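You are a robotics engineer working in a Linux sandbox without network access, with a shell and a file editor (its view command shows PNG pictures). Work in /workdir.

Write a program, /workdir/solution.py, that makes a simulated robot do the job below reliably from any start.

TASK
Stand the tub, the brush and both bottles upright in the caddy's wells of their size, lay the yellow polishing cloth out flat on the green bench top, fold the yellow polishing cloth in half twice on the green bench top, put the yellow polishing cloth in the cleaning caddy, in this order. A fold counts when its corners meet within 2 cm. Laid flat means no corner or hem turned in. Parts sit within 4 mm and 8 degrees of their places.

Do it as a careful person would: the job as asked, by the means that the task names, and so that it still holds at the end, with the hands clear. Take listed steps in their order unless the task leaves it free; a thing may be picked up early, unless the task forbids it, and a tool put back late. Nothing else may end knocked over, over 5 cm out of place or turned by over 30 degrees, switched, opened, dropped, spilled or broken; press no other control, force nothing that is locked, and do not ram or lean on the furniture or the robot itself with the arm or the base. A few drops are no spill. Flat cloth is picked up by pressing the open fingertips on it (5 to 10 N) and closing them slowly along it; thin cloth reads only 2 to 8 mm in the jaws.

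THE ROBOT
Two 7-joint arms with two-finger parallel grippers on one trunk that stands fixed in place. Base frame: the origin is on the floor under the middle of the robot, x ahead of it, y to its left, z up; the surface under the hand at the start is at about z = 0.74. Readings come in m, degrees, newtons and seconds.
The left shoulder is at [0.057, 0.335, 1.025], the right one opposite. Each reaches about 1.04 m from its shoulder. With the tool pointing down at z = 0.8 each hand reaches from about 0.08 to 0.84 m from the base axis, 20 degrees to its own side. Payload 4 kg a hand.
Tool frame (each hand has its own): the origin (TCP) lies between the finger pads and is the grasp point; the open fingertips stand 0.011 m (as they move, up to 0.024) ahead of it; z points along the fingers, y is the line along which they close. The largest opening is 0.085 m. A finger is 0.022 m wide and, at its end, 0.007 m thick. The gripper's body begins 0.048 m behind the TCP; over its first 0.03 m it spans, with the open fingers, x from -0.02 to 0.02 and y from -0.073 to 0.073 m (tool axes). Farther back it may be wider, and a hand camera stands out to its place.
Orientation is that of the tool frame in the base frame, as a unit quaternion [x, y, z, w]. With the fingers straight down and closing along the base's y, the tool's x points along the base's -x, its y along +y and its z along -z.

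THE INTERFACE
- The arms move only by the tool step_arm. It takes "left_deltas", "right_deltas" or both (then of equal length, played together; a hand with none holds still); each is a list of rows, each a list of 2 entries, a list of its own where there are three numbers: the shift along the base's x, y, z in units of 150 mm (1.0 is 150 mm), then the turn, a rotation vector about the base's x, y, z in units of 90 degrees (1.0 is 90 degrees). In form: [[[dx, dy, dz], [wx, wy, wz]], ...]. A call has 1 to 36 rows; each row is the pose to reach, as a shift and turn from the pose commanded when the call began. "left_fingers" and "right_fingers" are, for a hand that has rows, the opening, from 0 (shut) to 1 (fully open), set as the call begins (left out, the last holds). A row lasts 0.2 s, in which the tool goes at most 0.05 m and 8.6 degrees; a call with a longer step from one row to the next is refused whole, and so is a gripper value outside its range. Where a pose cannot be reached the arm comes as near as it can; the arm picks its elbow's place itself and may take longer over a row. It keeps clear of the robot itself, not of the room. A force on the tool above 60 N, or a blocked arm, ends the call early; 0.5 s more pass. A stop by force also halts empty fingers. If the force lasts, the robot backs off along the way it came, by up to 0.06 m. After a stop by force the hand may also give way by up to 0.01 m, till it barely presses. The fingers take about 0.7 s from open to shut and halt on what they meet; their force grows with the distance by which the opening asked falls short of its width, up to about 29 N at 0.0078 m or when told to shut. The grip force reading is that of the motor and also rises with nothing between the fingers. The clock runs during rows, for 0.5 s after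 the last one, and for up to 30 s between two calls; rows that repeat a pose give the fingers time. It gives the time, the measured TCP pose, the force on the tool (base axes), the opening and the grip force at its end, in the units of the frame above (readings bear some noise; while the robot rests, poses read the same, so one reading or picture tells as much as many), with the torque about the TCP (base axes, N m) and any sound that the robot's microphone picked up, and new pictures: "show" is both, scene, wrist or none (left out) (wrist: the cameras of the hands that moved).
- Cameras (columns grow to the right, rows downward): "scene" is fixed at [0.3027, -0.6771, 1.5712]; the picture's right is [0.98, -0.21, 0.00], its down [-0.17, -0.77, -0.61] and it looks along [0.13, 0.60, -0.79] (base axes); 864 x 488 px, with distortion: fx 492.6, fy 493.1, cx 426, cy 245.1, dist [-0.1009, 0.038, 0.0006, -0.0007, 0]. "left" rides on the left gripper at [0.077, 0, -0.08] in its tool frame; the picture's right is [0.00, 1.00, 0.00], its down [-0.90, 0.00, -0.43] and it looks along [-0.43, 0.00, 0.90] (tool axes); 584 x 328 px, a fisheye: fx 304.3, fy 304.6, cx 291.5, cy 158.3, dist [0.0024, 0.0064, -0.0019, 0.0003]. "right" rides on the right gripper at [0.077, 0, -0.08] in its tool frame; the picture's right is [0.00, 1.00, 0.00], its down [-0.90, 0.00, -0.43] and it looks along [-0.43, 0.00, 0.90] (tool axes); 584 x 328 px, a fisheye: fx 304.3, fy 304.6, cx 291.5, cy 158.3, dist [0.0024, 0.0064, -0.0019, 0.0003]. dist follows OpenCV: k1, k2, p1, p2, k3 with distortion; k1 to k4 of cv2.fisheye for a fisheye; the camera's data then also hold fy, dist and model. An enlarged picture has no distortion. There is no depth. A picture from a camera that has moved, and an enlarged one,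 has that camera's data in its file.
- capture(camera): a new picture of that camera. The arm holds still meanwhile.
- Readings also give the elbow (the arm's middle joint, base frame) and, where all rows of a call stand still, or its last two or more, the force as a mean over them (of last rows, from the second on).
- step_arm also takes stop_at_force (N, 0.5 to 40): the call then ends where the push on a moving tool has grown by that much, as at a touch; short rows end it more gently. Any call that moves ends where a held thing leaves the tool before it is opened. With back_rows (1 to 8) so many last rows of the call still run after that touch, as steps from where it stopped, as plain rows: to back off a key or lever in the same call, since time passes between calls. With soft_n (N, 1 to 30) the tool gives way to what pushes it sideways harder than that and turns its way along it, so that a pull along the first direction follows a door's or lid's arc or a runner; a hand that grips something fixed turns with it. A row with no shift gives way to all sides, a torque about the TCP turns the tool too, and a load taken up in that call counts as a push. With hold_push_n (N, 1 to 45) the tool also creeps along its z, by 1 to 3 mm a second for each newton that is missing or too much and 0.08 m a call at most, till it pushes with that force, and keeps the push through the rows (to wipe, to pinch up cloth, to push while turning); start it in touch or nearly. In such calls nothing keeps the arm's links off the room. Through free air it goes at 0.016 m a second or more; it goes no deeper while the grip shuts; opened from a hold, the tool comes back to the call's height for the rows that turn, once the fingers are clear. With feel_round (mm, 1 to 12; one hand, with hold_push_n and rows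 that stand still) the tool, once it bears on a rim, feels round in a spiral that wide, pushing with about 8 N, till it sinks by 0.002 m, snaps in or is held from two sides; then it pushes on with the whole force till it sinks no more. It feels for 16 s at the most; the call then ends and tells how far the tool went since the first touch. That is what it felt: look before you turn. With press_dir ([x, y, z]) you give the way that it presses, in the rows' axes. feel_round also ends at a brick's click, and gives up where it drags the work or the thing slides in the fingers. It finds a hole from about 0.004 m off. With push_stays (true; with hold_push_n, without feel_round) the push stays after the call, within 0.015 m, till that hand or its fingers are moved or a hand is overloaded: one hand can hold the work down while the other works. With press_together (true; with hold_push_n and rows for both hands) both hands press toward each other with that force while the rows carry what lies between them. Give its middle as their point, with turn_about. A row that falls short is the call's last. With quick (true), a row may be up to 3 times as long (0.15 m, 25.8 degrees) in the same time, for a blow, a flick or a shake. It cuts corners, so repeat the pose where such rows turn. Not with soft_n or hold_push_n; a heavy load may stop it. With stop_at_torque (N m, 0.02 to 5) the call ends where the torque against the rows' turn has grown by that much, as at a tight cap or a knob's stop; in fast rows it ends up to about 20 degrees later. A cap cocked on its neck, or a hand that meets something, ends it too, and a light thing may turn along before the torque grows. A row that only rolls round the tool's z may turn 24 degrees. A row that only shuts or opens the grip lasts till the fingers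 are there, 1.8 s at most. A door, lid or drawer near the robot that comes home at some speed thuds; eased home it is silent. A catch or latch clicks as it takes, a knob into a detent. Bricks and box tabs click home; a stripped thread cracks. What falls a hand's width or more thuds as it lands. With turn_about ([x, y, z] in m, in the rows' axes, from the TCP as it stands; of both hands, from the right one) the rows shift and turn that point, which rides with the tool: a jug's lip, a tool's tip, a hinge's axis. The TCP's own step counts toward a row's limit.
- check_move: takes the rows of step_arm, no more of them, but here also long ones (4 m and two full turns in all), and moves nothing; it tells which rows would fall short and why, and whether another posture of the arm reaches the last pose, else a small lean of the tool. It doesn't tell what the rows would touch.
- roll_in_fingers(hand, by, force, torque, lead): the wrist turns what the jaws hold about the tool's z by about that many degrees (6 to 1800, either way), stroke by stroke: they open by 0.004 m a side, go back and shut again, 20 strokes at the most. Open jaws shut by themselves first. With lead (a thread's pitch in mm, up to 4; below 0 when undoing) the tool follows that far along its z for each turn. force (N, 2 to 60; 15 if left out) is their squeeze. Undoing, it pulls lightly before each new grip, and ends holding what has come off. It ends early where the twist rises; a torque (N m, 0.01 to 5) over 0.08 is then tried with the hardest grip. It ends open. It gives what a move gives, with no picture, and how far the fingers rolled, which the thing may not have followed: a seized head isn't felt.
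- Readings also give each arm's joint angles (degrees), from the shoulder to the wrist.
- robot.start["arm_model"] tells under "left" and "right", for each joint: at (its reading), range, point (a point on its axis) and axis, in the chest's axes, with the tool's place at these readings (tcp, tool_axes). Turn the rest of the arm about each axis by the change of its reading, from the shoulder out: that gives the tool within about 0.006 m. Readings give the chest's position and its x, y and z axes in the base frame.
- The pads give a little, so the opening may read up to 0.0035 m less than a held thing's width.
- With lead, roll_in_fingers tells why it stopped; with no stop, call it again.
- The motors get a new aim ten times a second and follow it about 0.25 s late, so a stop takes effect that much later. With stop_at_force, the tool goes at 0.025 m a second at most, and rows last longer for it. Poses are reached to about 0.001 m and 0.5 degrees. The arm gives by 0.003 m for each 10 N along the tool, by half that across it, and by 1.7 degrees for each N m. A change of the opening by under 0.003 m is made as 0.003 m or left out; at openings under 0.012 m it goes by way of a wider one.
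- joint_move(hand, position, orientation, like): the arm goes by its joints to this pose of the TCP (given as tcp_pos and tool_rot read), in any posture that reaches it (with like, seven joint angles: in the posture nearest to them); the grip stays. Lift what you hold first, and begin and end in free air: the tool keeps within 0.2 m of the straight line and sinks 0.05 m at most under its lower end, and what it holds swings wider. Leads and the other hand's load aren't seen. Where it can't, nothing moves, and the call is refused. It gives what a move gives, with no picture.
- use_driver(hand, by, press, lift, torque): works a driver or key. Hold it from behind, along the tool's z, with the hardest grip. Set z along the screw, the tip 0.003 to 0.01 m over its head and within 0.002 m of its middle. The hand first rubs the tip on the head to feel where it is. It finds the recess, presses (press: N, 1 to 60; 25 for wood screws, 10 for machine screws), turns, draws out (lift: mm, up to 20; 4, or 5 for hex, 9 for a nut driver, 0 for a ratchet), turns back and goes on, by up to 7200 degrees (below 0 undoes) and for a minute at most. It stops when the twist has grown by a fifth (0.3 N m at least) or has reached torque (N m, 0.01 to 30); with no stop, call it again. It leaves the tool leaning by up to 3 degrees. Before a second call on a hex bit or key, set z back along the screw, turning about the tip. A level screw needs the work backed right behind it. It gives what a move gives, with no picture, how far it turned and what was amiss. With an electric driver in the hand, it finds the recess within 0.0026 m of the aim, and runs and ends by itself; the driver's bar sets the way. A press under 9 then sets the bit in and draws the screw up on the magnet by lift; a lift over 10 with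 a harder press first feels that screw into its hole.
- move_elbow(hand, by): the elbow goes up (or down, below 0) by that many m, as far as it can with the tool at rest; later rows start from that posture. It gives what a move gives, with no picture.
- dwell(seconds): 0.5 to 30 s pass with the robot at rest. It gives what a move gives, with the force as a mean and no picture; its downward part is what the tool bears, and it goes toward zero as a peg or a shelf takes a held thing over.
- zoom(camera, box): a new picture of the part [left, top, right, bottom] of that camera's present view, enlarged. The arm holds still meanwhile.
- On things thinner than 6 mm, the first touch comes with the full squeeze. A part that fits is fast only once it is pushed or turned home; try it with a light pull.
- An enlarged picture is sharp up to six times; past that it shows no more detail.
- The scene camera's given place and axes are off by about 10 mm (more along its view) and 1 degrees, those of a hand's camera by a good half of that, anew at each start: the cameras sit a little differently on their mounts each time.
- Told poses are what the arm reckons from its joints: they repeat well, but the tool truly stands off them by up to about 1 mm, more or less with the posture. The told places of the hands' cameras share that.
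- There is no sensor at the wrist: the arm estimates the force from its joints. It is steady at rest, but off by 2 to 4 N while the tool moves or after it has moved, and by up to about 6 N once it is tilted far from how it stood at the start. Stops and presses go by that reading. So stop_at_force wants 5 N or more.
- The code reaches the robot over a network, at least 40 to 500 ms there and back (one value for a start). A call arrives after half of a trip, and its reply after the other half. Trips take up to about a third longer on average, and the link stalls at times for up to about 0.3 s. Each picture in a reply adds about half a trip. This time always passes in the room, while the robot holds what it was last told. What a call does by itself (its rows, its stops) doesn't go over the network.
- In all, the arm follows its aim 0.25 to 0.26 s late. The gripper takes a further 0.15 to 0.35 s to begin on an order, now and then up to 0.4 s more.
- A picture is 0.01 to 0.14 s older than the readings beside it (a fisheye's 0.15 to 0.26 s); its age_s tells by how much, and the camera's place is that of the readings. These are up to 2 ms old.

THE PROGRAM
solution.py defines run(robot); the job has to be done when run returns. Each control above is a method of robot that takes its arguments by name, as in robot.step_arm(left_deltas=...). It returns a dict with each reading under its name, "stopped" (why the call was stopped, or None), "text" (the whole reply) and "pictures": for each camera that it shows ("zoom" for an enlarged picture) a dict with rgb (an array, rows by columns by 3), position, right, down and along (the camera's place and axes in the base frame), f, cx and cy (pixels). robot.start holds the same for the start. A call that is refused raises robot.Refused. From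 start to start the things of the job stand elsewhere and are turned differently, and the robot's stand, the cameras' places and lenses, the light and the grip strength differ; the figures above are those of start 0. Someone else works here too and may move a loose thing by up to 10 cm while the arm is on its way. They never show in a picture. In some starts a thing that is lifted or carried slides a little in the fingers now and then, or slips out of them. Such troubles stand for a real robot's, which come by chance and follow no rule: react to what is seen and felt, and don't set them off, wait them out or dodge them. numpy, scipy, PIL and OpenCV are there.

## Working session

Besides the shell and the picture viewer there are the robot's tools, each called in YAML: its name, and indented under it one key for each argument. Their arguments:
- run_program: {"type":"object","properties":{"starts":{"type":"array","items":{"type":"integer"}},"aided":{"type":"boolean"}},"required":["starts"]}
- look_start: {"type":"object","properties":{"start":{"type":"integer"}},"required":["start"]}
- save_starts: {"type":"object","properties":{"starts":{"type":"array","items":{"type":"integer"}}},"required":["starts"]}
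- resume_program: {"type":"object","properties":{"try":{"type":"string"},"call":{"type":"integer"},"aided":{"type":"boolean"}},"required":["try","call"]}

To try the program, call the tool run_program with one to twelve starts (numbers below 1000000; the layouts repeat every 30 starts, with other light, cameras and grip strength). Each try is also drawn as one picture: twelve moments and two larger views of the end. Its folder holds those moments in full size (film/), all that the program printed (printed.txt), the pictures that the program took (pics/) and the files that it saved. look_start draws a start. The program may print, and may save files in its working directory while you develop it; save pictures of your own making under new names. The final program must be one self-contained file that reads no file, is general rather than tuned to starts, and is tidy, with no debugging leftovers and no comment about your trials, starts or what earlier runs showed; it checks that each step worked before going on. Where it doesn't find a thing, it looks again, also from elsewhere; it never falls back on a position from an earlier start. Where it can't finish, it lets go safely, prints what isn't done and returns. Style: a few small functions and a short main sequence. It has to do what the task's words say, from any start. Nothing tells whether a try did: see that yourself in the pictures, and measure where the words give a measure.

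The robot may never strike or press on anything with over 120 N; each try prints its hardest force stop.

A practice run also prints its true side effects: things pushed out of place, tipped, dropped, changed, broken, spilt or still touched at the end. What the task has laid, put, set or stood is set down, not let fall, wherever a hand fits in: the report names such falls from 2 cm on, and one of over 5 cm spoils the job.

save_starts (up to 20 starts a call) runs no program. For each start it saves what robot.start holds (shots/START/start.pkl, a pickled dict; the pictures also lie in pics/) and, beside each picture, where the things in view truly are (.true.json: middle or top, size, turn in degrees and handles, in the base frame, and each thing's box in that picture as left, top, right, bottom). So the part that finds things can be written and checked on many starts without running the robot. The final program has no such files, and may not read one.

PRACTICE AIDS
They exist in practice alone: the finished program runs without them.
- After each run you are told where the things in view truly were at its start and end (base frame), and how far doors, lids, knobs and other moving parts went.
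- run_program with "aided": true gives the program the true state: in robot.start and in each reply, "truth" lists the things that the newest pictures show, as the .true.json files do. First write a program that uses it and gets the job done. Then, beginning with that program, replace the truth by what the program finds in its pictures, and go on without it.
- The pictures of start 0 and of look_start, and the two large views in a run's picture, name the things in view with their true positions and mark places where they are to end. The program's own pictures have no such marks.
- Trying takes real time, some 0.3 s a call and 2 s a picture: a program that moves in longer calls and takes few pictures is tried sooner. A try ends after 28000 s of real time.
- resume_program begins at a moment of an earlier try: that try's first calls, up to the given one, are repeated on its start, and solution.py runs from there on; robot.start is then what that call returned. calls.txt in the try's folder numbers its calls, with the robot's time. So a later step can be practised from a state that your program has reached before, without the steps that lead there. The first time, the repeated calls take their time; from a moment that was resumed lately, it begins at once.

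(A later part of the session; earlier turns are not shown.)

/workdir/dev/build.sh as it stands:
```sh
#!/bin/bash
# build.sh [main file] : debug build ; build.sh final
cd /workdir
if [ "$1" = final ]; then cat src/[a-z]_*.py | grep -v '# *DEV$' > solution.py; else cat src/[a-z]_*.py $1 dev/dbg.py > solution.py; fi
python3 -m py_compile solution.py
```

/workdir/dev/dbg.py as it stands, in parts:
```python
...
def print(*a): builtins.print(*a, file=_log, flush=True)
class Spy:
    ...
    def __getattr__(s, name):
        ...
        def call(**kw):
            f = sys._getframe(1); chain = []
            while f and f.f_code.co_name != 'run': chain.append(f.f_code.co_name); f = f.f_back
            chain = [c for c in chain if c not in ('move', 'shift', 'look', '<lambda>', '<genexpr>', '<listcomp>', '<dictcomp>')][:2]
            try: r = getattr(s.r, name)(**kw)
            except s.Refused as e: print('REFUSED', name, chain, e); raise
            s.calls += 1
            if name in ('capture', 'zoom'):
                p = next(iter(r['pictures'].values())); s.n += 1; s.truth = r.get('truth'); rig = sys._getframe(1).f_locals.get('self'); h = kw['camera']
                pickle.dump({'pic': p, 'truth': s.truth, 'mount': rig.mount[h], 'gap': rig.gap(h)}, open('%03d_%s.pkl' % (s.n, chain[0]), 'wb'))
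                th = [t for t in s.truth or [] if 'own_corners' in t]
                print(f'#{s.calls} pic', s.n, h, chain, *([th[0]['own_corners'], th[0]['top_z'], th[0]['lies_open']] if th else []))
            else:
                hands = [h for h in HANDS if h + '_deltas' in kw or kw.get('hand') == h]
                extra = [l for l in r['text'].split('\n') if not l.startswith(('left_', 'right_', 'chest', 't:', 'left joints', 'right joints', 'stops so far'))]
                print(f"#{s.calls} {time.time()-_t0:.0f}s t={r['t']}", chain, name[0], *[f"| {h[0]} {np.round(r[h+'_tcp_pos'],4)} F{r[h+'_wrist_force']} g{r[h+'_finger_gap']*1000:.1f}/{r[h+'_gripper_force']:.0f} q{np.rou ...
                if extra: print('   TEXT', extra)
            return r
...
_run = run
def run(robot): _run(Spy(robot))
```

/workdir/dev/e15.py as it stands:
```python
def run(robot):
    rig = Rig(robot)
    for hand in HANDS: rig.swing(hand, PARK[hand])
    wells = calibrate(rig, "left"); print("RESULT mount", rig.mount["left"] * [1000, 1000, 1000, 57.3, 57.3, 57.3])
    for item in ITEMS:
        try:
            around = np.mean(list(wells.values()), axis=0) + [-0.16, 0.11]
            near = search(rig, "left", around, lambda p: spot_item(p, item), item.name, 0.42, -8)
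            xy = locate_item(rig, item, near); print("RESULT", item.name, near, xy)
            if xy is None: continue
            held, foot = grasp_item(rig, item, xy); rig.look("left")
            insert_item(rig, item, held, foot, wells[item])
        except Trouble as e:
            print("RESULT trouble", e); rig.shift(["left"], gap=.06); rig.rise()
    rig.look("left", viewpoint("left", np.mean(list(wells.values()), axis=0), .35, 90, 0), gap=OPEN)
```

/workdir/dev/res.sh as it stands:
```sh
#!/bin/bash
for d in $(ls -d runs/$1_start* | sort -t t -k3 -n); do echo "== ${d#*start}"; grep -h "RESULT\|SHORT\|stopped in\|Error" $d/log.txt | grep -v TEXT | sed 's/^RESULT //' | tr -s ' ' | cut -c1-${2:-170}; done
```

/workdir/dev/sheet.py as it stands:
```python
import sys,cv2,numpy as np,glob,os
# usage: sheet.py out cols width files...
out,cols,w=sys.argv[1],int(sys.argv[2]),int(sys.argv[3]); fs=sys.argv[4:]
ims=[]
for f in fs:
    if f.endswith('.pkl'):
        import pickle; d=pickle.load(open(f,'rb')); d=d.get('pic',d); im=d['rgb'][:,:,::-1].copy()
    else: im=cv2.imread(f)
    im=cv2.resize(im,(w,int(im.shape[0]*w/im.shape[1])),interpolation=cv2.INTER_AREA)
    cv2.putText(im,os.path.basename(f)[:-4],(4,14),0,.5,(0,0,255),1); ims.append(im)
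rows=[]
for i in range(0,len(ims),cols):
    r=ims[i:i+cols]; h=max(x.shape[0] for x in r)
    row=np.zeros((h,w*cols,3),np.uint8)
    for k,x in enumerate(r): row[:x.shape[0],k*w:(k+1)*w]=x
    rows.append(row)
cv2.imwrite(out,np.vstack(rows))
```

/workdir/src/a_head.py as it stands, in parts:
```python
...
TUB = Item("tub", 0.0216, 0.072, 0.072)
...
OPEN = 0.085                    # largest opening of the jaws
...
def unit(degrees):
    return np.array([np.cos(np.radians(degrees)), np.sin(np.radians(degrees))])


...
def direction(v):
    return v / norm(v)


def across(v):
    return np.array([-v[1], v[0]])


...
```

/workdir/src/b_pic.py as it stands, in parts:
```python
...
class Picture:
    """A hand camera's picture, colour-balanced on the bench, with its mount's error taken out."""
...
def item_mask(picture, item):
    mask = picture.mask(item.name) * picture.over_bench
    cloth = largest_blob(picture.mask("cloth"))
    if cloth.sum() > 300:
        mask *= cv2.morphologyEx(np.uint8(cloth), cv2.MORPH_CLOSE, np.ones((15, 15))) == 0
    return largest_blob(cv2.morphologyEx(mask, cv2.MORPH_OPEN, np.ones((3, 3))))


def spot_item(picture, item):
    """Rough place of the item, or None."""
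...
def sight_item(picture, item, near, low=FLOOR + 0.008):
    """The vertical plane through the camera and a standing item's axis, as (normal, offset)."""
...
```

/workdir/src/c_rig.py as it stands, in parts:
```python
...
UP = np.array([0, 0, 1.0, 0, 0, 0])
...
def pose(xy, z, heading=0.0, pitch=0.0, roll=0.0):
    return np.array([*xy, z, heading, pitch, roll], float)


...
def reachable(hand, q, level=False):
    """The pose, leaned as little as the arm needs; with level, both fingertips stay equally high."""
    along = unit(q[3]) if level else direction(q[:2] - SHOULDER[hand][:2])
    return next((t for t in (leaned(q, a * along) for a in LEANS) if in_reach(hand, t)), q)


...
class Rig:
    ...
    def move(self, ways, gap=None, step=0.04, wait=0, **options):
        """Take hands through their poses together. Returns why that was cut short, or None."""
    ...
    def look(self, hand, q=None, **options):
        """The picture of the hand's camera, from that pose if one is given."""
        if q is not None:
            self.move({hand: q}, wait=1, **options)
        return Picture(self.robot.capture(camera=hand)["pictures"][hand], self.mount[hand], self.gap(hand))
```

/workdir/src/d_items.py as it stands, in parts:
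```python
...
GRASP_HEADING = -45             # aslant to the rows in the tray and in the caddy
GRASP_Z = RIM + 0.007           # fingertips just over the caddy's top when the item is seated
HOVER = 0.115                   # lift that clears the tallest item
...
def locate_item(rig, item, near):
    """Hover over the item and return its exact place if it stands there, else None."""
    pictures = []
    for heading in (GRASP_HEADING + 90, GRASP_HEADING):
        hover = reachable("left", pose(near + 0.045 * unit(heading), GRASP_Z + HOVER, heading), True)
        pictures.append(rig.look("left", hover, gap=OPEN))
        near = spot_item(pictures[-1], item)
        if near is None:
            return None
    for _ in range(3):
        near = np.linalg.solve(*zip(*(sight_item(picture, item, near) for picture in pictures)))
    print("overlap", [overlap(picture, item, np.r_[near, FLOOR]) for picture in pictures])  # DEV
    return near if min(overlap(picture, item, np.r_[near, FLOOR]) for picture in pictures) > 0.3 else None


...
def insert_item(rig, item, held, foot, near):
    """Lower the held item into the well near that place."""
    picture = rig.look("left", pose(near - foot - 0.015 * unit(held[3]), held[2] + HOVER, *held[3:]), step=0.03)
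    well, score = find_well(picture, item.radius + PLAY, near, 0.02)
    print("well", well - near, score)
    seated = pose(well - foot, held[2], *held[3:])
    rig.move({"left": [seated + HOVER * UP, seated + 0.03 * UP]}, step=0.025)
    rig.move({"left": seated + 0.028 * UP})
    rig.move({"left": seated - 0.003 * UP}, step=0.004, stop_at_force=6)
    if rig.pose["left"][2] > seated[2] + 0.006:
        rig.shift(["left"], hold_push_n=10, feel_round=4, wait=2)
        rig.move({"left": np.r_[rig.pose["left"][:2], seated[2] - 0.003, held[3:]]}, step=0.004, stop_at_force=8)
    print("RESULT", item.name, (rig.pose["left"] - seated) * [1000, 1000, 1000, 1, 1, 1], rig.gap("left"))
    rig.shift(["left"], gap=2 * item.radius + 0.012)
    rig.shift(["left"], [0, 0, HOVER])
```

run_program:
  starts: [3,10,0,1,2,12,14,22]
  aided: true

```text
start 3: the program crashed; ended at 58 s after 24 calls; force stops 0; side effects: caddy swabs is still touched; picture: runs/023_start3/film.png
truly, at the start (base frame, m): cleaning caddy middle [0.553, 0.17, 0.754], turned -91.0 degrees; green swab tub middle [0.357, 0.254, 0.78], turned -90.0 degrees; blue screen spray middle [0.357, 0.124, 0.792], turned -90.0 degrees; red keyboard brush middle [0.357, 0.186, 0.78], turned -90.0 degrees; orange dropper bottle middle [0.358, 0.066, 0.779], turned -90.0 degrees; yellow polishing cloth middle [0.495, -0.237, 0.759], its own corners [[0.562, -0.26, 0.741], [0.572, -0.166, 0.741], [0.405, -0.254, 0.741], [0.491, -0.363, 0.741]], 25% lying open; green bench top top [0.63, -0.255, 0.74], turned -90.0 degrees; cleaning caddy top [0.554, 0.204, 0.744], turned -91.0 degrees; bottle tray middle [0.357, 0.166, 0.744], turned -90.0 degrees
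truly, at the end (base frame, m): cleaning caddy middle [0.553, 0.17, 0.754], turned -91.0 degrees; green swab tub middle [0.355, 0.253, 0.895], turned -89.0 degrees; blue screen spray middle [0.357, 0.124, 0.792], turned -90.0 degrees; red keyboard brush middle [0.357, 0.186, 0.78], turned -90.0 degrees; orange dropper bottle middle [0.358, 0.066, 0.779], turned -90.0 degrees; yellow polishing cloth middle [0.495, -0.237, 0.759], its own corners [[0.562, -0.26, 0.741], [0.572, -0.166, 0.741], [0.405, -0.254, 0.741], [0.491, -0.363, 0.741]], 25% lying open; green bench top top [0.63, -0.255, 0.74], turned -90.0 degrees; cleaning caddy top [0.554, 0.204, 0.744], turned -91.0 degrees; bottle tray middle [0.357, 0.166, 0.744], turned -90.0 degrees
Traceback (most recent call last):
  File "solution.py", line 517, in run
    def run(robot): _run(Spy(robot))
                    ~~~~^^^^^^^^^^^^
  File "solution.py", line 483, in run
    held, foot = grasp_item(rig, item, xy); rig.look("left")
                                            ~~~~~~~~^^^^^^^^
  File "solution.py", line 379, in look
    return Picture(self.robot.capture(camera=hand)["pictures"][hand], self.mount[hand], self.gap(hand))
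                   ~~~~~~~~~~~~~~~~~~^^^^^^^^^^^^^
  File "solution.py", line 506, in call
    pickle.dump({'pic': p, 'truth': s.truth, 'mount': rig.mount[h], 'gap': rig.gap(h)}, open('%03d_%s.pkl' % (s.n, chain[0]), 'wb'))
                                                                                                                   ~~~~~^^^
IndexError: list index out of range

start 10: the program crashed; ended at 58 s after 24 calls; force stops 0; side effects: caddy swabs is still touched; picture: runs/023_start10/film.png
truly, at the start (base frame, m): cleaning caddy middle [0.437, 0.266, 0.754], turned -90.0 degrees; green swab tub middle [0.263, 0.325, 0.78], turned -89.0 degrees; blue screen spray middle [0.265, 0.195, 0.792], turned -89.0 degrees; red keyboard brush middle [0.264, 0.257, 0.78], turned -89.0 degrees; orange dropper bottle middle [0.266, 0.137, 0.779], turned -89.0 degrees; yellow polishing cloth middle [0.395, -0.187, 0.759], its own corners [[0.462, -0.21, 0.741], [0.472, -0.116, 0.741], [0.305, -0.204, 0.741], [0.391, -0.313, 0.741]], 25% lying open; green bench top top [0.53, -0.205, 0.74], turned -90.0 degrees; cleaning caddy top [0.437, 0.3, 0.744], turned -90.0 degrees; bottle tray middle [0.264, 0.237, 0.744], turned -89.0 degrees
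truly, at the end (base frame, m): cleaning caddy middle [0.437, 0.266, 0.754], turned -90.0 degrees; green swab tub middle [0.263, 0.325, 0.894], turned -89.0 degrees; blue screen spray middle [0.265, 0.195, 0.792], turned -89.0 degrees; red keyboard brush middle [0.264, 0.257, 0.78], turned -89.0 degrees; orange dropper bottle middle [0.266, 0.137, 0.779], turned -89.0 degrees; yellow polishing cloth middle [0.395, -0.187, 0.759], its own corners [[0.462, -0.21, 0.741], [0.472, -0.116, 0.741], [0.305, -0.204, 0.741], [0.391, -0.313, 0.741]], 25% lying open; green bench top top [0.53, -0.205, 0.74], turned -90.0 degrees; cleaning caddy top [0.437, 0.3, 0.744], turned -90.0 degrees; bottle tray middle [0.264, 0.237, 0.744], turned -89.0 degrees
Traceback (most recent call last):
  File "solution.py", line 517, in run
    def run(robot): _run(Spy(robot))
                    ~~~~^^^^^^^^^^^^
  File "solution.py", line 483, in run
    held, foot = grasp_item(rig, item, xy); rig.look("left")
                                            ~~~~~~~~^^^^^^^^
  File "solution.py", line 379, in look
    return Picture(self.robot.capture(camera=hand)["pictures"][hand], self.mount[hand], self.gap(hand))
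                   ~~~~~~~~~~~~~~~~~~^^^^^^^^^^^^^
  File "solution.py", line 506, in call
    pickle.dump({'pic': p, 'truth': s.truth, 'mount': rig.mount[h], 'gap': rig.gap(h)}, open('%03d_%s.pkl' % (s.n, chain[0]), 'wb'))
                                                                                                                   ~~~~~^^^
IndexError: list index out of range

start 0: the program crashed; ended at 66 s after 30 calls; force stops 0; side effects: caddy dropper is still touched; picture: runs/023_start0/film.png
truly, at the start (base frame, m): cleaning caddy middle [0.538, 0.09, 0.754], turned -91.0 degrees; green swab tub middle [0.362, 0.18, 0.78], turned -91.0 degrees; blue screen spray middle [0.361, 0.05, 0.792], turned -91.0 degrees; red keyboard brush middle [0.361, 0.112, 0.78], turned -91.0 degrees; orange dropper bottle middle [0.36, -0.008, 0.779], turned -91.0 degrees; yellow polishing cloth middle [0.495, -0.337, 0.759], its own corners [[0.562, -0.36, 0.741], [0.572, -0.266, 0.741], [0.405, -0.354, 0.741], [0.491, -0.463, 0.741]], 25% lying open; green bench top top [0.63, -0.355, 0.74], turned -90.0 degrees; cleaning caddy top [0.538, 0.124, 0.744], turned -91.0 degrees; bottle tray middle [0.361, 0.092, 0.744], turned -91.0 degrees
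truly, at the end (base frame, m): cleaning caddy middle [0.538, 0.09, 0.754], turned -91.0 degrees; green swab tub middle [0.362, 0.18, 0.78], turned -91.0 degrees; blue screen spray middle [0.361, 0.05, 0.792], turned -91.0 degrees; red keyboard brush middle [0.361, 0.112, 0.78], turned -91.0 degrees; orange dropper bottle middle [0.359, -0.008, 0.895], turned -91.0 degrees; yellow polishing cloth middle [0.495, -0.337, 0.759], its own corners [[0.562, -0.36, 0.741], [0.572, -0.266, 0.741], [0.405, -0.354, 0.741], [0.491, -0.463, 0.741]], 25% lying open; green bench top top [0.63, -0.355, 0.74], turned -90.0 degrees; cleaning caddy top [0.538, 0.124, 0.744], turned -91.0 degrees; bottle tray middle [0.361, 0.092, 0.744], turned -91.0 degrees
Traceback (most recent call last):
  File "solution.py", line 517, in run
    def run(robot): _run(Spy(robot))
                    ~~~~^^^^^^^^^^^^
  File "solution.py", line 483, in run
    held, foot = grasp_item(rig, item, xy); rig.look("left")
                                            ~~~~~~~~^^^^^^^^
  File "solution.py", line 379, in look
    return Picture(self.robot.capture(camera=hand)["pictures"][hand], self.mount[hand], self.gap(hand))
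                   ~~~~~~~~~~~~~~~~~~^^^^^^^^^^^^^
  File "solution.py", line 506, in call
    pickle.dump({'pic': p, 'truth': s.truth, 'mount': rig.mount[h], 'gap': rig.gap(h)}, open('%03d_%s.pkl' % (s.n, chain[0]), 'wb'))
                                                                                                                   ~~~~~^^^
IndexError: list index out of range

start 1: the program crashed; ended at 63 s after 24 calls; force stops 0; side effects: caddy swabs is still touched; picture: runs/023_start1/film.png
truly, at the start (base frame, m): cleaning caddy middle [0.447, 0.107, 0.754], turned -92.0 degrees; green swab tub middle [0.26, 0.196, 0.78], turned -94.0 degrees; blue screen spray middle [0.251, 0.067, 0.792], turned -94.0 degrees; red keyboard brush middle [0.255, 0.129, 0.78], turned -94.0 degrees; orange dropper bottle middle [0.248, 0.009, 0.779], turned -94.0 degrees; yellow polishing cloth middle [0.395, -0.287, 0.759], its own corners [[0.462, -0.31, 0.741], [0.472, -0.216, 0.741], [0.305, -0.304, 0.741], [0.391, -0.413, 0.741]], 25% lying open; green bench top top [0.53, -0.305, 0.74], turned -90.0 degrees; cleaning caddy top [0.448, 0.141, 0.744], turned -92.0 degrees; bottle tray middle [0.254, 0.109, 0.744], turned -94.0 degrees
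truly, at the end (base frame, m): cleaning caddy middle [0.447, 0.107, 0.754], turned -92.0 degrees; green swab tub middle [0.262, 0.2, 0.891], turned -97.0 degrees; blue screen spray middle [0.251, 0.067, 0.792], turned -94.0 degrees; red keyboard brush middle [0.255, 0.129, 0.78], turned -94.0 degrees; orange dropper bottle middle [0.248, 0.009, 0.779], turned -94.0 degrees; yellow polishing cloth middle [0.395, -0.287, 0.759], its own corners [[0.462, -0.31, 0.741], [0.472, -0.216, 0.741], [0.305, -0.304, 0.741], [0.391, -0.413, 0.741]], 25% lying open; green bench top top [0.53, -0.305, 0.74], turned -90.0 degrees; cleaning caddy top [0.448, 0.141, 0.744], turned -92.0 degrees; bottle tray middle [0.254, 0.109, 0.744], turned -94.0 degrees
Traceback (most recent call last):
  File "solution.py", line 517, in run
    def run(robot): _run(Spy(robot))
                    ~~~~^^^^^^^^^^^^
  File "solution.py", line 483, in run
    held, foot = grasp_item(rig, item, xy); rig.look("left")
                                            ~~~~~~~~^^^^^^^^
  File "solution.py", line 379, in look
    return Picture(self.robot.capture(camera=hand)["pictures"][hand], self.mount[hand], self.gap(hand))
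                   ~~~~~~~~~~~~~~~~~~^^^^^^^^^^^^^
  File "solution.py", line 506, in call
    pickle.dump({'pic': p, 'truth': s.truth, 'mount': rig.mount[h], 'gap': rig.gap(h)}, open('%03d_%s.pkl' % (s.n, chain[0]), 'wb'))
                                                                                                                   ~~~~~^^^
IndexError: list index out of range

start 2: the program crashed; ended at 60 s after 24 calls; force stops 0; side effects: caddy swabs is still touched; picture: runs/023_start2/film.png
truly, at the start (base frame, m): cleaning caddy middle [0.489, 0.108, 0.754], turned -89.0 degrees; green swab tub middle [0.318, 0.208, 0.78], turned -90.0 degrees; blue screen spray middle [0.318, 0.078, 0.792], turned -90.0 degrees; red keyboard brush middle [0.318, 0.14, 0.78], turned -90.0 degrees; orange dropper bottle middle [0.318, 0.02, 0.779], turned -90.0 degrees; yellow polishing cloth middle [0.445, -0.287, 0.759], its own corners [[0.512, -0.31, 0.741], [0.522, -0.216, 0.741], [0.355, -0.304, 0.741], [0.441, -0.413, 0.741]], 25% lying open; green bench top top [0.58, -0.305, 0.74], turned -90.0 degrees; cleaning caddy top [0.488, 0.142, 0.744], turned -89.0 degrees; bottle tray middle [0.318, 0.12, 0.744], turned -90.0 degrees
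truly, at the end (base frame, m): cleaning caddy middle [0.489, 0.108, 0.754], turned -89.0 degrees; green swab tub middle [0.317, 0.208, 0.895], turned -90.0 degrees; blue screen spray middle [0.318, 0.078, 0.792], turned -90.0 degrees; red keyboard brush middle [0.318, 0.14, 0.78], turned -90.0 degrees; orange dropper bottle middle [0.318, 0.02, 0.779], turned -90.0 degrees; yellow polishing cloth middle [0.445, -0.287, 0.759], its own corners [[0.512, -0.31, 0.741], [0.522, -0.216, 0.741], [0.355, -0.304, 0.741], [0.441, -0.413, 0.741]], 25% lying open; green bench top top [0.58, -0.305, 0.74], turned -90.0 degrees; cleaning caddy top [0.488, 0.142, 0.744], turned -89.0 degrees; bottle tray middle [0.318, 0.12, 0.744], turned -90.0 degrees
Traceback (most recent call last):
  File "solution.py", line 517, in run
    def run(robot): _run(Spy(robot))
                    ~~~~^^^^^^^^^^^^
  File "solution.py", line 483, in run
    held, foot = grasp_item(rig, item, xy); rig.look("left")
                                            ~~~~~~~~^^^^^^^^
  File "solution.py", line 379, in look
    return Picture(self.robot.capture(camera=hand)["pictures"][hand], self.mount[hand], self.gap(hand))
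                   ~~~~~~~~~~~~~~~~~~^^^^^^^^^^^^^
  File "solution.py", line 506, in call
    pickle.dump({'pic': p, 'truth': s.truth, 'mount': rig.mount[h], 'gap': rig.gap(h)}, open('%03d_%s.pkl' % (s.n, chain[0]), 'wb'))
                                                                                                                   ~~~~~^^^
IndexError: list index out of range

start 12: the program crashed; ended at 61 s after 24 calls; force stops 0; side effects: caddy swabs is still touched; picture: runs/023_start12/film.png
truly, at the start (base frame, m): cleaning caddy middle [0.443, 0.207, 0.754], turned -91.0 degrees; green swab tub middle [0.257, 0.243, 0.78], turned -93.0 degrees; blue screen spray middle [0.25, 0.113, 0.792], turned -93.0 degrees; red keyboard brush middle [0.253, 0.175, 0.78], turned -93.0 degrees; orange dropper bottle middle [0.247, 0.055, 0.779], turned -93.0 degrees; yellow polishing cloth middle [0.395, -0.237, 0.759], its own corners [[0.462, -0.26, 0.741], [0.472, -0.166, 0.741], [0.305, -0.254, 0.741], [0.391, -0.363, 0.741]], 25% lying open; green bench top top [0.53, -0.255, 0.74], turned -90.0 degrees; cleaning caddy top [0.444, 0.241, 0.744], turned -91.0 degrees; bottle tray middle [0.252, 0.155, 0.744], turned -93.0 degrees
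truly, at the end (base frame, m): cleaning caddy middle [0.443, 0.207, 0.754], turned -91.0 degrees; green swab tub middle [0.258, 0.244, 0.895], turned -94.0 degrees; blue screen spray middle [0.25, 0.113, 0.792], turned -93.0 degrees; red keyboard brush middle [0.253, 0.175, 0.78], turned -93.0 degrees; orange dropper bottle middle [0.247, 0.055, 0.779], turned -93.0 degrees; yellow polishing cloth middle [0.395, -0.237, 0.759], its own corners [[0.462, -0.26, 0.741], [0.472, -0.166, 0.741], [0.305, -0.254, 0.741], [0.391, -0.363, 0.741]], 25% lying open; green bench top top [0.53, -0.255, 0.74], turned -90.0 degrees; cleaning caddy top [0.444, 0.241, 0.744], turned -91.0 degrees; bottle tray middle [0.252, 0.155, 0.744], turned -93.0 degrees
Traceback (most recent call last):
  File "solution.py", line 517, in run
    def run(robot): _run(Spy(robot))
                    ~~~~^^^^^^^^^^^^
  File "solution.py", line 483, in run
    held, foot = grasp_item(rig, item, xy); rig.look("left")
                                            ~~~~~~~~^^^^^^^^
  File "solution.py", line 379, in look
    return Picture(self.robot.capture(camera=hand)["pictures"][hand], self.mount[hand], self.gap(hand))
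                   ~~~~~~~~~~~~~~~~~~^^^^^^^^^^^^^
  File "solution.py", line 506, in call
    pickle.dump({'pic': p, 'truth': s.truth, 'mount': rig.mount[h], 'gap': rig.gap(h)}, open('%03d_%s.pkl' % (s.n, chain[0]), 'wb'))
                                                                                                                   ~~~~~^^^
IndexError: list index out of range

start 14: the program crashed; ended at 65 s after 24 calls; force stops 0; side effects: caddy swabs is still touched; picture: runs/023_start14/film.png
truly, at the start (base frame, m): cleaning caddy middle [0.444, 0.074, 0.754], turned -91.0 degrees; green swab tub middle [0.265, 0.16, 0.78], turned -96.0 degrees; blue screen spray middle [0.251, 0.03, 0.792], turned -96.0 degrees; red keyboard brush middle [0.257, 0.092, 0.78], turned -96.0 degrees; orange dropper bottle middle [0.244, -0.027, 0.779], turned -96.0 degrees; yellow polishing cloth middle [0.395, -0.337, 0.759], its own corners [[0.462, -0.36, 0.741], [0.472, -0.266, 0.741], [0.305, -0.354, 0.741], [0.391, -0.463, 0.741]], 25% lying open; green bench top top [0.53, -0.355, 0.74], turned -90.0 degrees; cleaning caddy top [0.445, 0.108, 0.744], turned -91.0 degrees; bottle tray middle [0.255, 0.072, 0.744], turned -96.0 degrees
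truly, at the end (base frame, m): cleaning caddy middle [0.444, 0.074, 0.754], turned -91.0 degrees; green swab tub middle [0.265, 0.161, 0.894], turned -97.0 degrees; blue screen spray middle [0.251, 0.03, 0.792], turned -96.0 degrees; red keyboard brush middle [0.257, 0.092, 0.78], turned -96.0 degrees; orange dropper bottle middle [0.244, -0.027, 0.779], turned -96.0 degrees; yellow polishing cloth middle [0.395, -0.337, 0.759], its own corners [[0.462, -0.36, 0.741], [0.472, -0.266, 0.741], [0.305, -0.354, 0.741], [0.391, -0.463, 0.741]], 25% lying open; green bench top top [0.53, -0.355, 0.74], turned -90.0 degrees; cleaning caddy top [0.445, 0.108, 0.744], turned -91.0 degrees; bottle tray middle [0.255, 0.072, 0.744], turned -96.0 degrees
Traceback (most recent call last):
  File "solution.py", line 517, in run
    def run(robot): _run(Spy(robot))
                    ~~~~^^^^^^^^^^^^
  File "solution.py", line 483, in run
    held, foot = grasp_item(rig, item, xy); rig.look("left")
                                            ~~~~~~~~^^^^^^^^
  File "solution.py", line 379, in look
    return Picture(self.robot.capture(camera=hand)["pictures"][hand], self.mount[hand], self.gap(hand))
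                   ~~~~~~~~~~~~~~~~~~^^^^^^^^^^^^^
  File "solution.py", line 506, in call
    pickle.dump({'pic': p, 'truth': s.truth, 'mount': rig.mount[h], 'gap': rig.gap(h)}, open('%03d_%s.pkl' % (s.n, chain[0]), 'wb'))
                                                                                                                   ~~~~~^^^
IndexError: list index out of range

start 22: the program crashed; ended at 65 s after 24 calls; force stops 0; side effects: caddy swabs is still touched; picture: runs/023_start22/film.png
truly, at the start (base frame, m): cleaning caddy middle [0.454, 0.161, 0.754], turned -90.0 degrees; green swab tub middle [0.269, 0.282, 0.78], turned -97.0 degrees; blue screen spray middle [0.254, 0.153, 0.792], turned -97.0 degrees; red keyboard brush middle [0.261, 0.215, 0.78], turned -97.0 degrees; orange dropper bottle middle [0.248, 0.096, 0.779], turned -97.0 degrees; yellow polishing cloth middle [0.395, -0.237, 0.759], its own corners [[0.462, -0.26, 0.741], [0.472, -0.166, 0.741], [0.305, -0.254, 0.741], [0.391, -0.363, 0.741]], 25% lying open; green bench top top [0.53, -0.255, 0.74], turned -90.0 degrees; cleaning caddy top [0.453, 0.195, 0.744], turned -90.0 degrees
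truly, at the end (base frame, m): cleaning caddy middle [0.454, 0.161, 0.754], turned -90.0 degrees; green swab tub middle [0.268, 0.282, 0.894], turned -97.0 degrees; blue screen spray middle [0.254, 0.153, 0.792], turned -97.0 degrees; red keyboard brush middle [0.261, 0.215, 0.78], turned -97.0 degrees; orange dropper bottle middle [0.248, 0.096, 0.779], turned -97.0 degrees; yellow polishing cloth middle [0.395, -0.237, 0.759], its own corners [[0.462, -0.26, 0.741], [0.472, -0.166, 0.741], [0.305, -0.254, 0.741], [0.391, -0.363, 0.741]], 25% lying open; green bench top top [0.53, -0.255, 0.74], turned -90.0 degrees; cleaning caddy top [0.453, 0.195, 0.744], turned -90.0 degrees; bottle tray middle [0.259, 0.195, 0.744], turned -97.0 degrees
Traceback (most recent call last):
  File "solution.py", line 517, in run
    def run(robot): _run(Spy(robot))
                    ~~~~^^^^^^^^^^^^
  File "solution.py", line 483, in run
    held, foot = grasp_item(rig, item, xy); rig.look("left")
                                            ~~~~~~~~^^^^^^^^
  File "solution.py", line 379, in look
    return Picture(self.robot.capture(camera=hand)["pictures"][hand], self.mount[hand], self.gap(hand))
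                   ~~~~~~~~~~~~~~~~~~^^^^^^^^^^^^^
  File "solution.py", line 506, in call
    pickle.dump({'pic': p, 'truth': s.truth, 'mount': rig.mount[h], 'gap': rig.gap(h)}, open('%03d_%s.pkl' % (s.n, chain[0]), 'wb'))
                                                                                                                   ~~~~~^^^
IndexError: list index out of range
```

```bash
cd /workdir; dev/res.sh 023 130
```

```text
== 0
mount [ 3.5874 -1.4078 5.2704 -0.5778 -0.3412 -0.4716]
tub [0.366 0.1824] None
dropper bottle [ 0.3613 -0.0059] [ 0.3594 -0.0079]
== 1
mount [ 2.0581 2.6926 3.0396 -0.4686 0.4239 0.0922]
tub [0.2565 0.2017] [0.2517 0.21 ]
== 2
mount [ 0.5117 -4.2079 -1.9463 -0.4036 0.2576 0.0318]
tub [0.3106 0.2141] [0.3057 0.2198]
== 3
mount [-0.4166 -1.2129 5.4762 -0.6361 -0.173 0.1125]
tub [0.349 0.257] [0.3425 0.2654]
== 10
mount [ 1.2039 0.0867 10.8819 -0.251 -0.4003 -0.3488]
tub [0.2548 0.3287] [0.2625 0.3259]
== 12
mount [-4.6674 -0.8248 2.8503 0.3281 0.8229 0.0886]
tub [0.2554 0.2451] [0.2501 0.2513]
== 14
mount [ 1.0283 -1.6061 -7.5279 0.4088 0.6113 0.0097]
tub [0.2794 0.1554] [0.2643 0.1597]
== 22
mount [ -2.0378 -4.7823 -12.3464 -0.8994 0.155 0.0712]
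tub [0.263 0.2867] [0.2685 0.2817]
```

```bash
cd /workdir && python3 - <<'E'
s=open('dev/dbg.py').read()
s=s.replace("'<dictcomp>')][:2]","'<dictcomp>')][:2] or ['run']")
s=s.replace("def run(robot): _run(Spy(robot))","def run(robot):\n    try: _run(Spy(robot))\n    except Exception:\n        import traceback; print(traceback.format_exc()); print('RESULT CRASH')")
open('dev/dbg.py','w').write(s)
E
cat > dev/lib.py <<'E'
import pickle,glob,sys,os,builtins
exec(''.join(open(f).read() for f in sorted(glob.glob('/workdir/src/[a-z]_*.py'))))
np.set_printoptions(precision=4,suppress=True,linewidth=200)
def load(f):
    d=pickle.load(open(f,'rb')); p=Picture(d['pic'],d.get('mount',np.zeros(6)),d.get('gap',OPEN)); p.truth=d['truth']; return p
def true(p,name,key='centre'):
    t=[t for t in p.truth or [] if name in t['name'] and key in t]; return np.array(t[0][key]) if t else None
def sheet(ims,c,out='/workdir/pics/v.png'):
    ims=list(ims)
    while len(ims)%c: ims.append(ims[0]*0)
    cv2.imwrite(out,np.vstack([np.hstack(ims[i:i+c]) for i in range(0,len(ims),c)]))
E
cat > dev/t2.py <<'E'
exec(open('/workdir/dev/lib.py').read())
ims=[]
for s in (0,1,3,10):
    for f in sorted(glob.glob(f'runs/023_start{s}/*locate_item.pkl'))[:2]:
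        p=load(f); T=true(p,'tub')[:2]; im=p.raw['rgb'][...,::-1].copy()
        cv2.drawContours(im,cv2.findContours(np.uint8(item_mask(p,TUB)),0,1)[0],-1,(255,0,255),1)
        n,o=sight_item(p,TUB,T); print(s,spot_item(p,TUB)-T,o-n@T)
        ims.append(im[80:260,130:450])
sheet(ims,4)
E
python3 dev/t2.py
```

```text
0 [-0.0075 -0.0061] -0.0006499999999988737
0 [-0.008   0.0112] 0.0005500000000011607
1 [-0.0063 -0.0077] 1.1449174941446927e-15
1 [-0.0065  0.0103] -4.999999999882876e-05
3 [-0.0077 -0.0098] 5.000000000114635e-05
3 [-0.009  0.01 ] 0.001650000000001206
10 [-0.0068 -0.0062] -0.0008999999999988809
10 [-0.007   0.0098] -0.00019999999999886775
```

View /workdir/pics/v.png

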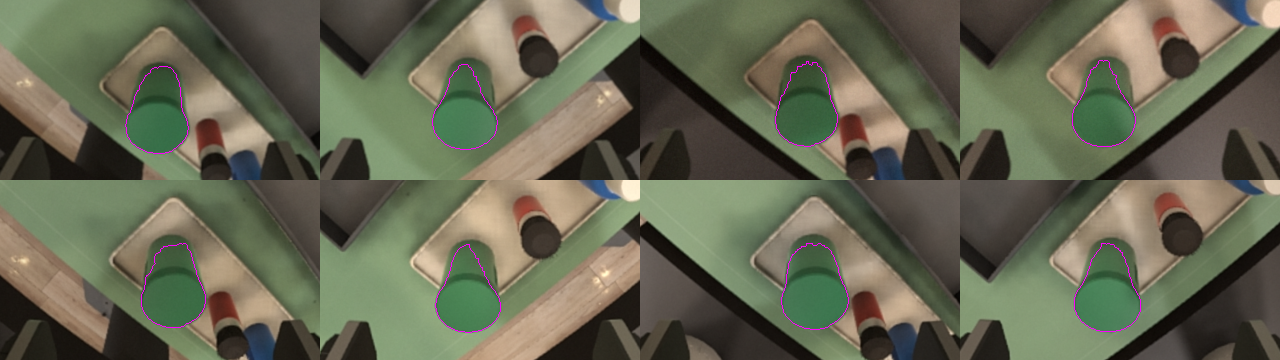

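```bash
cd /workdir && python3 - <<'E'
s=open('src/d_items.py').read()
a=s.index('    pictures = []'); b=s.index('    print("overlap"')
s=s[:a]+'''    pictures, planes = [], []
    for heading in (GRASP_HEADING + 90, GRASP_HEADING):
        hover = reachable("left", pose(near + 0.045 * unit(heading), GRASP_Z + HOVER, heading), True)
        pictures.append(rig.look("left", hover, gap=OPEN))
        near = spot_item(pictures[-1], item)
        if near is None:
            return None
        normal = across(direction(near - pictures[-1].position[:2]))
        planes.append((normal, normal @ near))
    near = np.linalg.solve(*zip(*planes))
    for _ in range(2):
        near = np.linalg.solve(*zip(*(sight_item(picture, item, near) for picture in pictures)))
'''+s[b:]
open('src/d_items.py','w').write(s)
E
dev/build.sh dev/e15.py
```

```text
(no output)
```

run_program:
  starts: [3,10]
  aided: true

```text
start 3: the program ran to its end; ended at 166 s after 90 calls; force stops 0; side effects: none; picture: runs/024_start3/film.png
truly, at the start (base frame, m): cleaning caddy middle [0.553, 0.17, 0.754], turned -91.0 degrees; green swab tub middle [0.357, 0.254, 0.78], turned -90.0 degrees; blue screen spray middle [0.357, 0.124, 0.792], turned -90.0 degrees; red keyboard brush middle [0.357, 0.186, 0.78], turned -90.0 degrees; orange dropper bottle middle [0.358, 0.066, 0.779], turned -90.0 degrees; yellow polishing cloth middle [0.495, -0.237, 0.759], its own corners [[0.562, -0.26, 0.741], [0.572, -0.166, 0.741], [0.405, -0.254, 0.741], [0.491, -0.363, 0.741]], 25% lying open; green bench top top [0.63, -0.255, 0.74], turned -90.0 degrees; cleaning caddy top [0.554, 0.204, 0.744], turned -91.0 degrees; bottle tray middle [0.357, 0.166, 0.744], turned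 -90.0 degrees
truly, at the end (base frame, m): cleaning caddy middle [0.553, 0.17, 0.754], turned -91.0 degrees; green swab tub middle [0.628, 0.059, 0.78], turned -90.0 degrees; blue screen spray middle [0.564, 0.06, 0.792], turned -90.0 degrees; red keyboard brush middle [0.509, 0.06, 0.78], turned -90.0 degrees; orange dropper bottle middle [0.463, 0.061, 0.779], turned -90.0 degrees; yellow polishing cloth middle [0.495, -0.237, 0.759], its own corners [[0.562, -0.26, 0.741], [0.572, -0.166, 0.741], [0.405, -0.254, 0.741], [0.491, -0.363, 0.741]], 25% lying open; green bench top top [0.63, -0.255, 0.74], turned -90.0 degrees; cleaning caddy top [0.554, 0.204, 0.744], turned -91.0 degrees; bottle tray middle [0.357, 0.166, 0.744], turned -90.0 degrees

start 10: the program ran to its end; ended at 178 s after 92 calls; force stops 0; side effects: none; picture: runs/024_start10/film.png
truly, at the start (base frame, m): cleaning caddy middle [0.437, 0.266, 0.754], turned -90.0 degrees; green swab tub middle [0.263, 0.325, 0.78], turned -89.0 degrees; blue screen spray middle [0.265, 0.195, 0.792], turned -89.0 degrees; red keyboard brush middle [0.264, 0.257, 0.78], turned -89.0 degrees; orange dropper bottle middle [0.266, 0.137, 0.779], turned -89.0 degrees; yellow polishing cloth middle [0.395, -0.187, 0.759], its own corners [[0.462, -0.21, 0.741], [0.472, -0.116, 0.741], [0.305, -0.204, 0.741], [0.391, -0.313, 0.741]], 25% lying open; green bench top top [0.53, -0.205, 0.74], turned -90.0 degrees; cleaning caddy top [0.437, 0.3, 0.744], turned -90.0 degrees; bottle tray middle [0.264, 0.237, 0.744], turned -89.0 degrees
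truly, at the end (base frame, m): cleaning caddy middle [0.44, 0.266, 0.754], turned -91.0 degrees; green swab tub middle [0.514, 0.155, 0.78], turned -90.0 degrees; blue screen spray middle [0.449, 0.157, 0.792], turned -109.0 degrees; red keyboard brush middle [0.396, 0.157, 0.78], turned -90.0 degrees; orange dropper bottle middle [0.35, 0.158, 0.779], turned -98.0 degrees; yellow polishing cloth middle [0.395, -0.187, 0.759], its own corners [[0.462, -0.21, 0.741], [0.472, -0.116, 0.741], [0.305, -0.204, 0.741], [0.391, -0.313, 0.741]], 25% lying open; green bench top top [0.53, -0.205, 0.74], turned -90.0 degrees; cleaning caddy top [0.44, 0.3, 0.744], turned -91.0 degrees; bottle tray middle [0.264, 0.237, 0.744], turned -89.0 degrees
```

```bash
cd /workdir; dev/res.sh 024 130; grep -h "TEXT\|^well\|overlap" runs/024_start3/log.txt | cut -c1-250
```

```text
== 3
mount [-0.709 -1.0674 5.437 -0.608 -0.0763 -0.1779]
tub [0.3481 0.257 ] [0.3556 0.2531]
tub [ 0.4588 0.5565 -0.0002 -0.0005 -0.2556 0.0175] 0.0444
dropper bottle [0.3633 0.0683] [0.3571 0.0654]
dropper bottle [ 0.0974 0.4566 -0.3 0.0001 -0.0436 0.1059] 0.0199
brush [0.3652 0.1846] [0.3565 0.1852]
brush [ 0.4462 -0.0966 -0.3001 -0. -0.1058 -0.0439] 0.0248
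spray bottle [0.3592 0.124 ] [0.3564 0.1233]
spray bottle [ 0.0277 0.4506 -0.1 0. 0. 0. ] 0.0329
== 10
mount [ 1.3501 0.2902 11.5779 -0.1902 -0.3896 -0.5603]
tub [0.2554 0.3284] [0.2629 0.325 ]
tub [-0.0274 -0.788 -0.1009 0.0438 0.011 0.0044] 0.0444
dropper bottle [0.271 0.14 ] [0.2669 0.1367]
dropper bottle [0.64 0.1606 0.2004 0.0001 0.062 0.1497] 0.0196
brush [0.2748 0.2584] [0.2649 0.2572]
brush [-0.0252 0.2312 0.6097 0.2449 -0.192 0.1834] 0.0248
spray bottle [0.2698 0.1968] [0.2657 0.1948]
spray bottle [ 0.5924 -0.3927 29.2981 0.3631 0.3001 -0.122 ] 0.03
overlap [np.float64(0.8299077181208053), np.float64(0.7781034121833786)]
well [-0.0001 -0.0008] 1.0000001
overlap [np.float64(0.5664467483506126), np.float64(0.4824976348155156)]
well [0.0004 0.0004] 1.0000001
overlap [np.float64(0.405688622754491), np.float64(0.3889716840536513)]
well [ 0.0002 -0.0001] 1.0000001
   TEXT ["stopped in row 8 (left hand): the force on the tool changed by as much as was asked; the commanded pose now lies on the row's line, as far along as the tool got"]
overlap [np.float64(0.6811224489795918), np.float64(0.663489037178265)]
well [ 0.0002 -0.0001] 1.0000001
   TEXT ["stopped in row 8 (left hand): the force on the tool changed by as much as was asked; the commanded pose now lies on the row's line, as far along as the tool got"]
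```

```bash
cd /workdir && tail -24 runs/024_start10/log.txt | sed 's/q\[[^]]*\]//g' | cut -c1-330; python3 dev/sheet.py pics/v.png 3 420 $(ls runs/024_start10/*.pkl | tail -3)
```

```text
overlap [np.float64(0.6325120192307693), np.float64(0.6545399879735417)]
RESULT spray bottle [0.2698 0.1968] [0.2657 0.1948]
#76 215s t=137.4 ['grasp_item'] s | l [0.2654 0.1945 0.8693] F[-0.9,1.5,0.1] g48.0/0 
#77 218s t=140.8 ['grasp_item'] s | l [0.2662 0.1943 0.7985] F[-1.4,-0.7,-0.2] g48.0/0 
#78 219s t=141.6 ['grasp_item'] s | l [0.2662 0.1943 0.7985] F[-1.8,-0.6,0.0] g48.0/0 
#79 221s t=143.5 ['grasp_item'] s | l [0.2661 0.1943 0.7987] F[-0.6,-0.2,0.0] g32.8/22 
#80 224s t=145.1 ['grasp_item'] s | l [0.2661 0.1948 0.9145] F[-1.1,0.5,-2.2] g30.8/22 
#81 pic 24 left ['run'] [[0.462, -0.21, 0.741], [0.472, -0.116, 0.741], [0.305, -0.204, 0.741], [0.391, -0.313, 0.741]] 0.803 0.25
#82 229s t=147.2 ['insert_item'] s | l [0.4406 0.1668 0.913 ] F[-2.5,1.6,-1.3] g30.8/22 
#83 pic 25 left ['insert_item'] [[0.462, -0.21, 0.741], [0.472, -0.116, 0.741], [0.305, -0.204, 0.741], [0.391, -0.313, 0.741]] 0.803 0.25
well [0.0001 0.0002] 1.0000001
#84 234s t=149.0 ['insert_item'] s | l [0.4499 0.157  0.8289] F[-1.5,1.1,-1.3] g30.8/23 
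#85 235s t=149.8 ['insert_item'] s | l [0.4511 0.1562 0.8287] F[-3.2,2.4,2.6] g30.8/23 
#86 237s t=150.9 ['insert_item'] s | l [0.4518 0.1561 0.8283] F[-1.6,0.5,1.2] g30.8/22 
   TEXT ["stopped in row 3 (left hand): the force on the tool changed by as much as was asked; the commanded pose now lies on the row's line, as far along as the tool got"]
#87 270s t=168.1 ['insert_item'] s | l [0.4517 0.1566 0.828 ] F[-0.9,-0.3,6.2] g30.0/21 
   TEXT ['the left tool went since the first touch: [0.0, 0.0003, -0.0002]']
#88 273s t=169.2 ['insert_item'] s | l [0.4513 0.1566 0.828 ] F[-0.7,-0.1,2.5] g30.0/21 
   TEXT ["stopped in row 3 (left hand): the force on the tool changed by as much as was asked; the commanded pose now lies on the row's line, as far along as the tool got"]
RESULT spray bottle [ 0.5924 -0.3927 29.2981  0.3631  0.3001 -0.122 ] 0.03
#89 275s t=170.4 ['insert_item'] s | l [0.4506 0.1578 0.8278] F[-1.1,0.2,1.2] g44.4/0 
#90 276s t=171.6 ['insert_item'] s | l [0.4504 0.1583 0.9434] F[-0.9,1.0,-1.6] g44.4/0 
#91 282s t=177.4 ['run'] s | l [0.4276 0.1849 0.9935] F[-1.0,0.7,-3.2] g85.2/0 
#92 pic 26 left ['run'] [[0.462, -0.21, 0.741], [0.472, -0.116, 0.741], [0.305, -0.204, 0.741], [0.391, -0.313, 0.741]] 0.803 0.25
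```

View /workdir/pics/v.png

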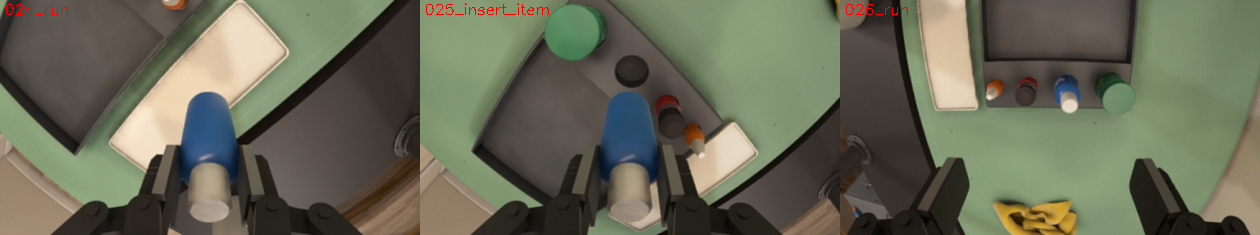

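```bash
cd /workdir
python3 - <<'E'
s=open('src/d_items.py').read()
a=s.index('    rig.move({"left": [seated + HOVER * UP'); b=s.index('    if rig.pose["left"][2] > seated[2] + 0.006')
s=s[:a]+'''    rig.move({"left": [seated + HOVER * UP, seated + 0.07 * UP]}, step=0.025)
    rig.move({"left": seated - 0.003 * UP}, step=0.005, stop_at_force=6)
    rig.look("left")
'''+s[b:]
open('src/d_items.py','w').write(s)
E
dev/build.sh dev/e15.py
```

```text
(no output)
```

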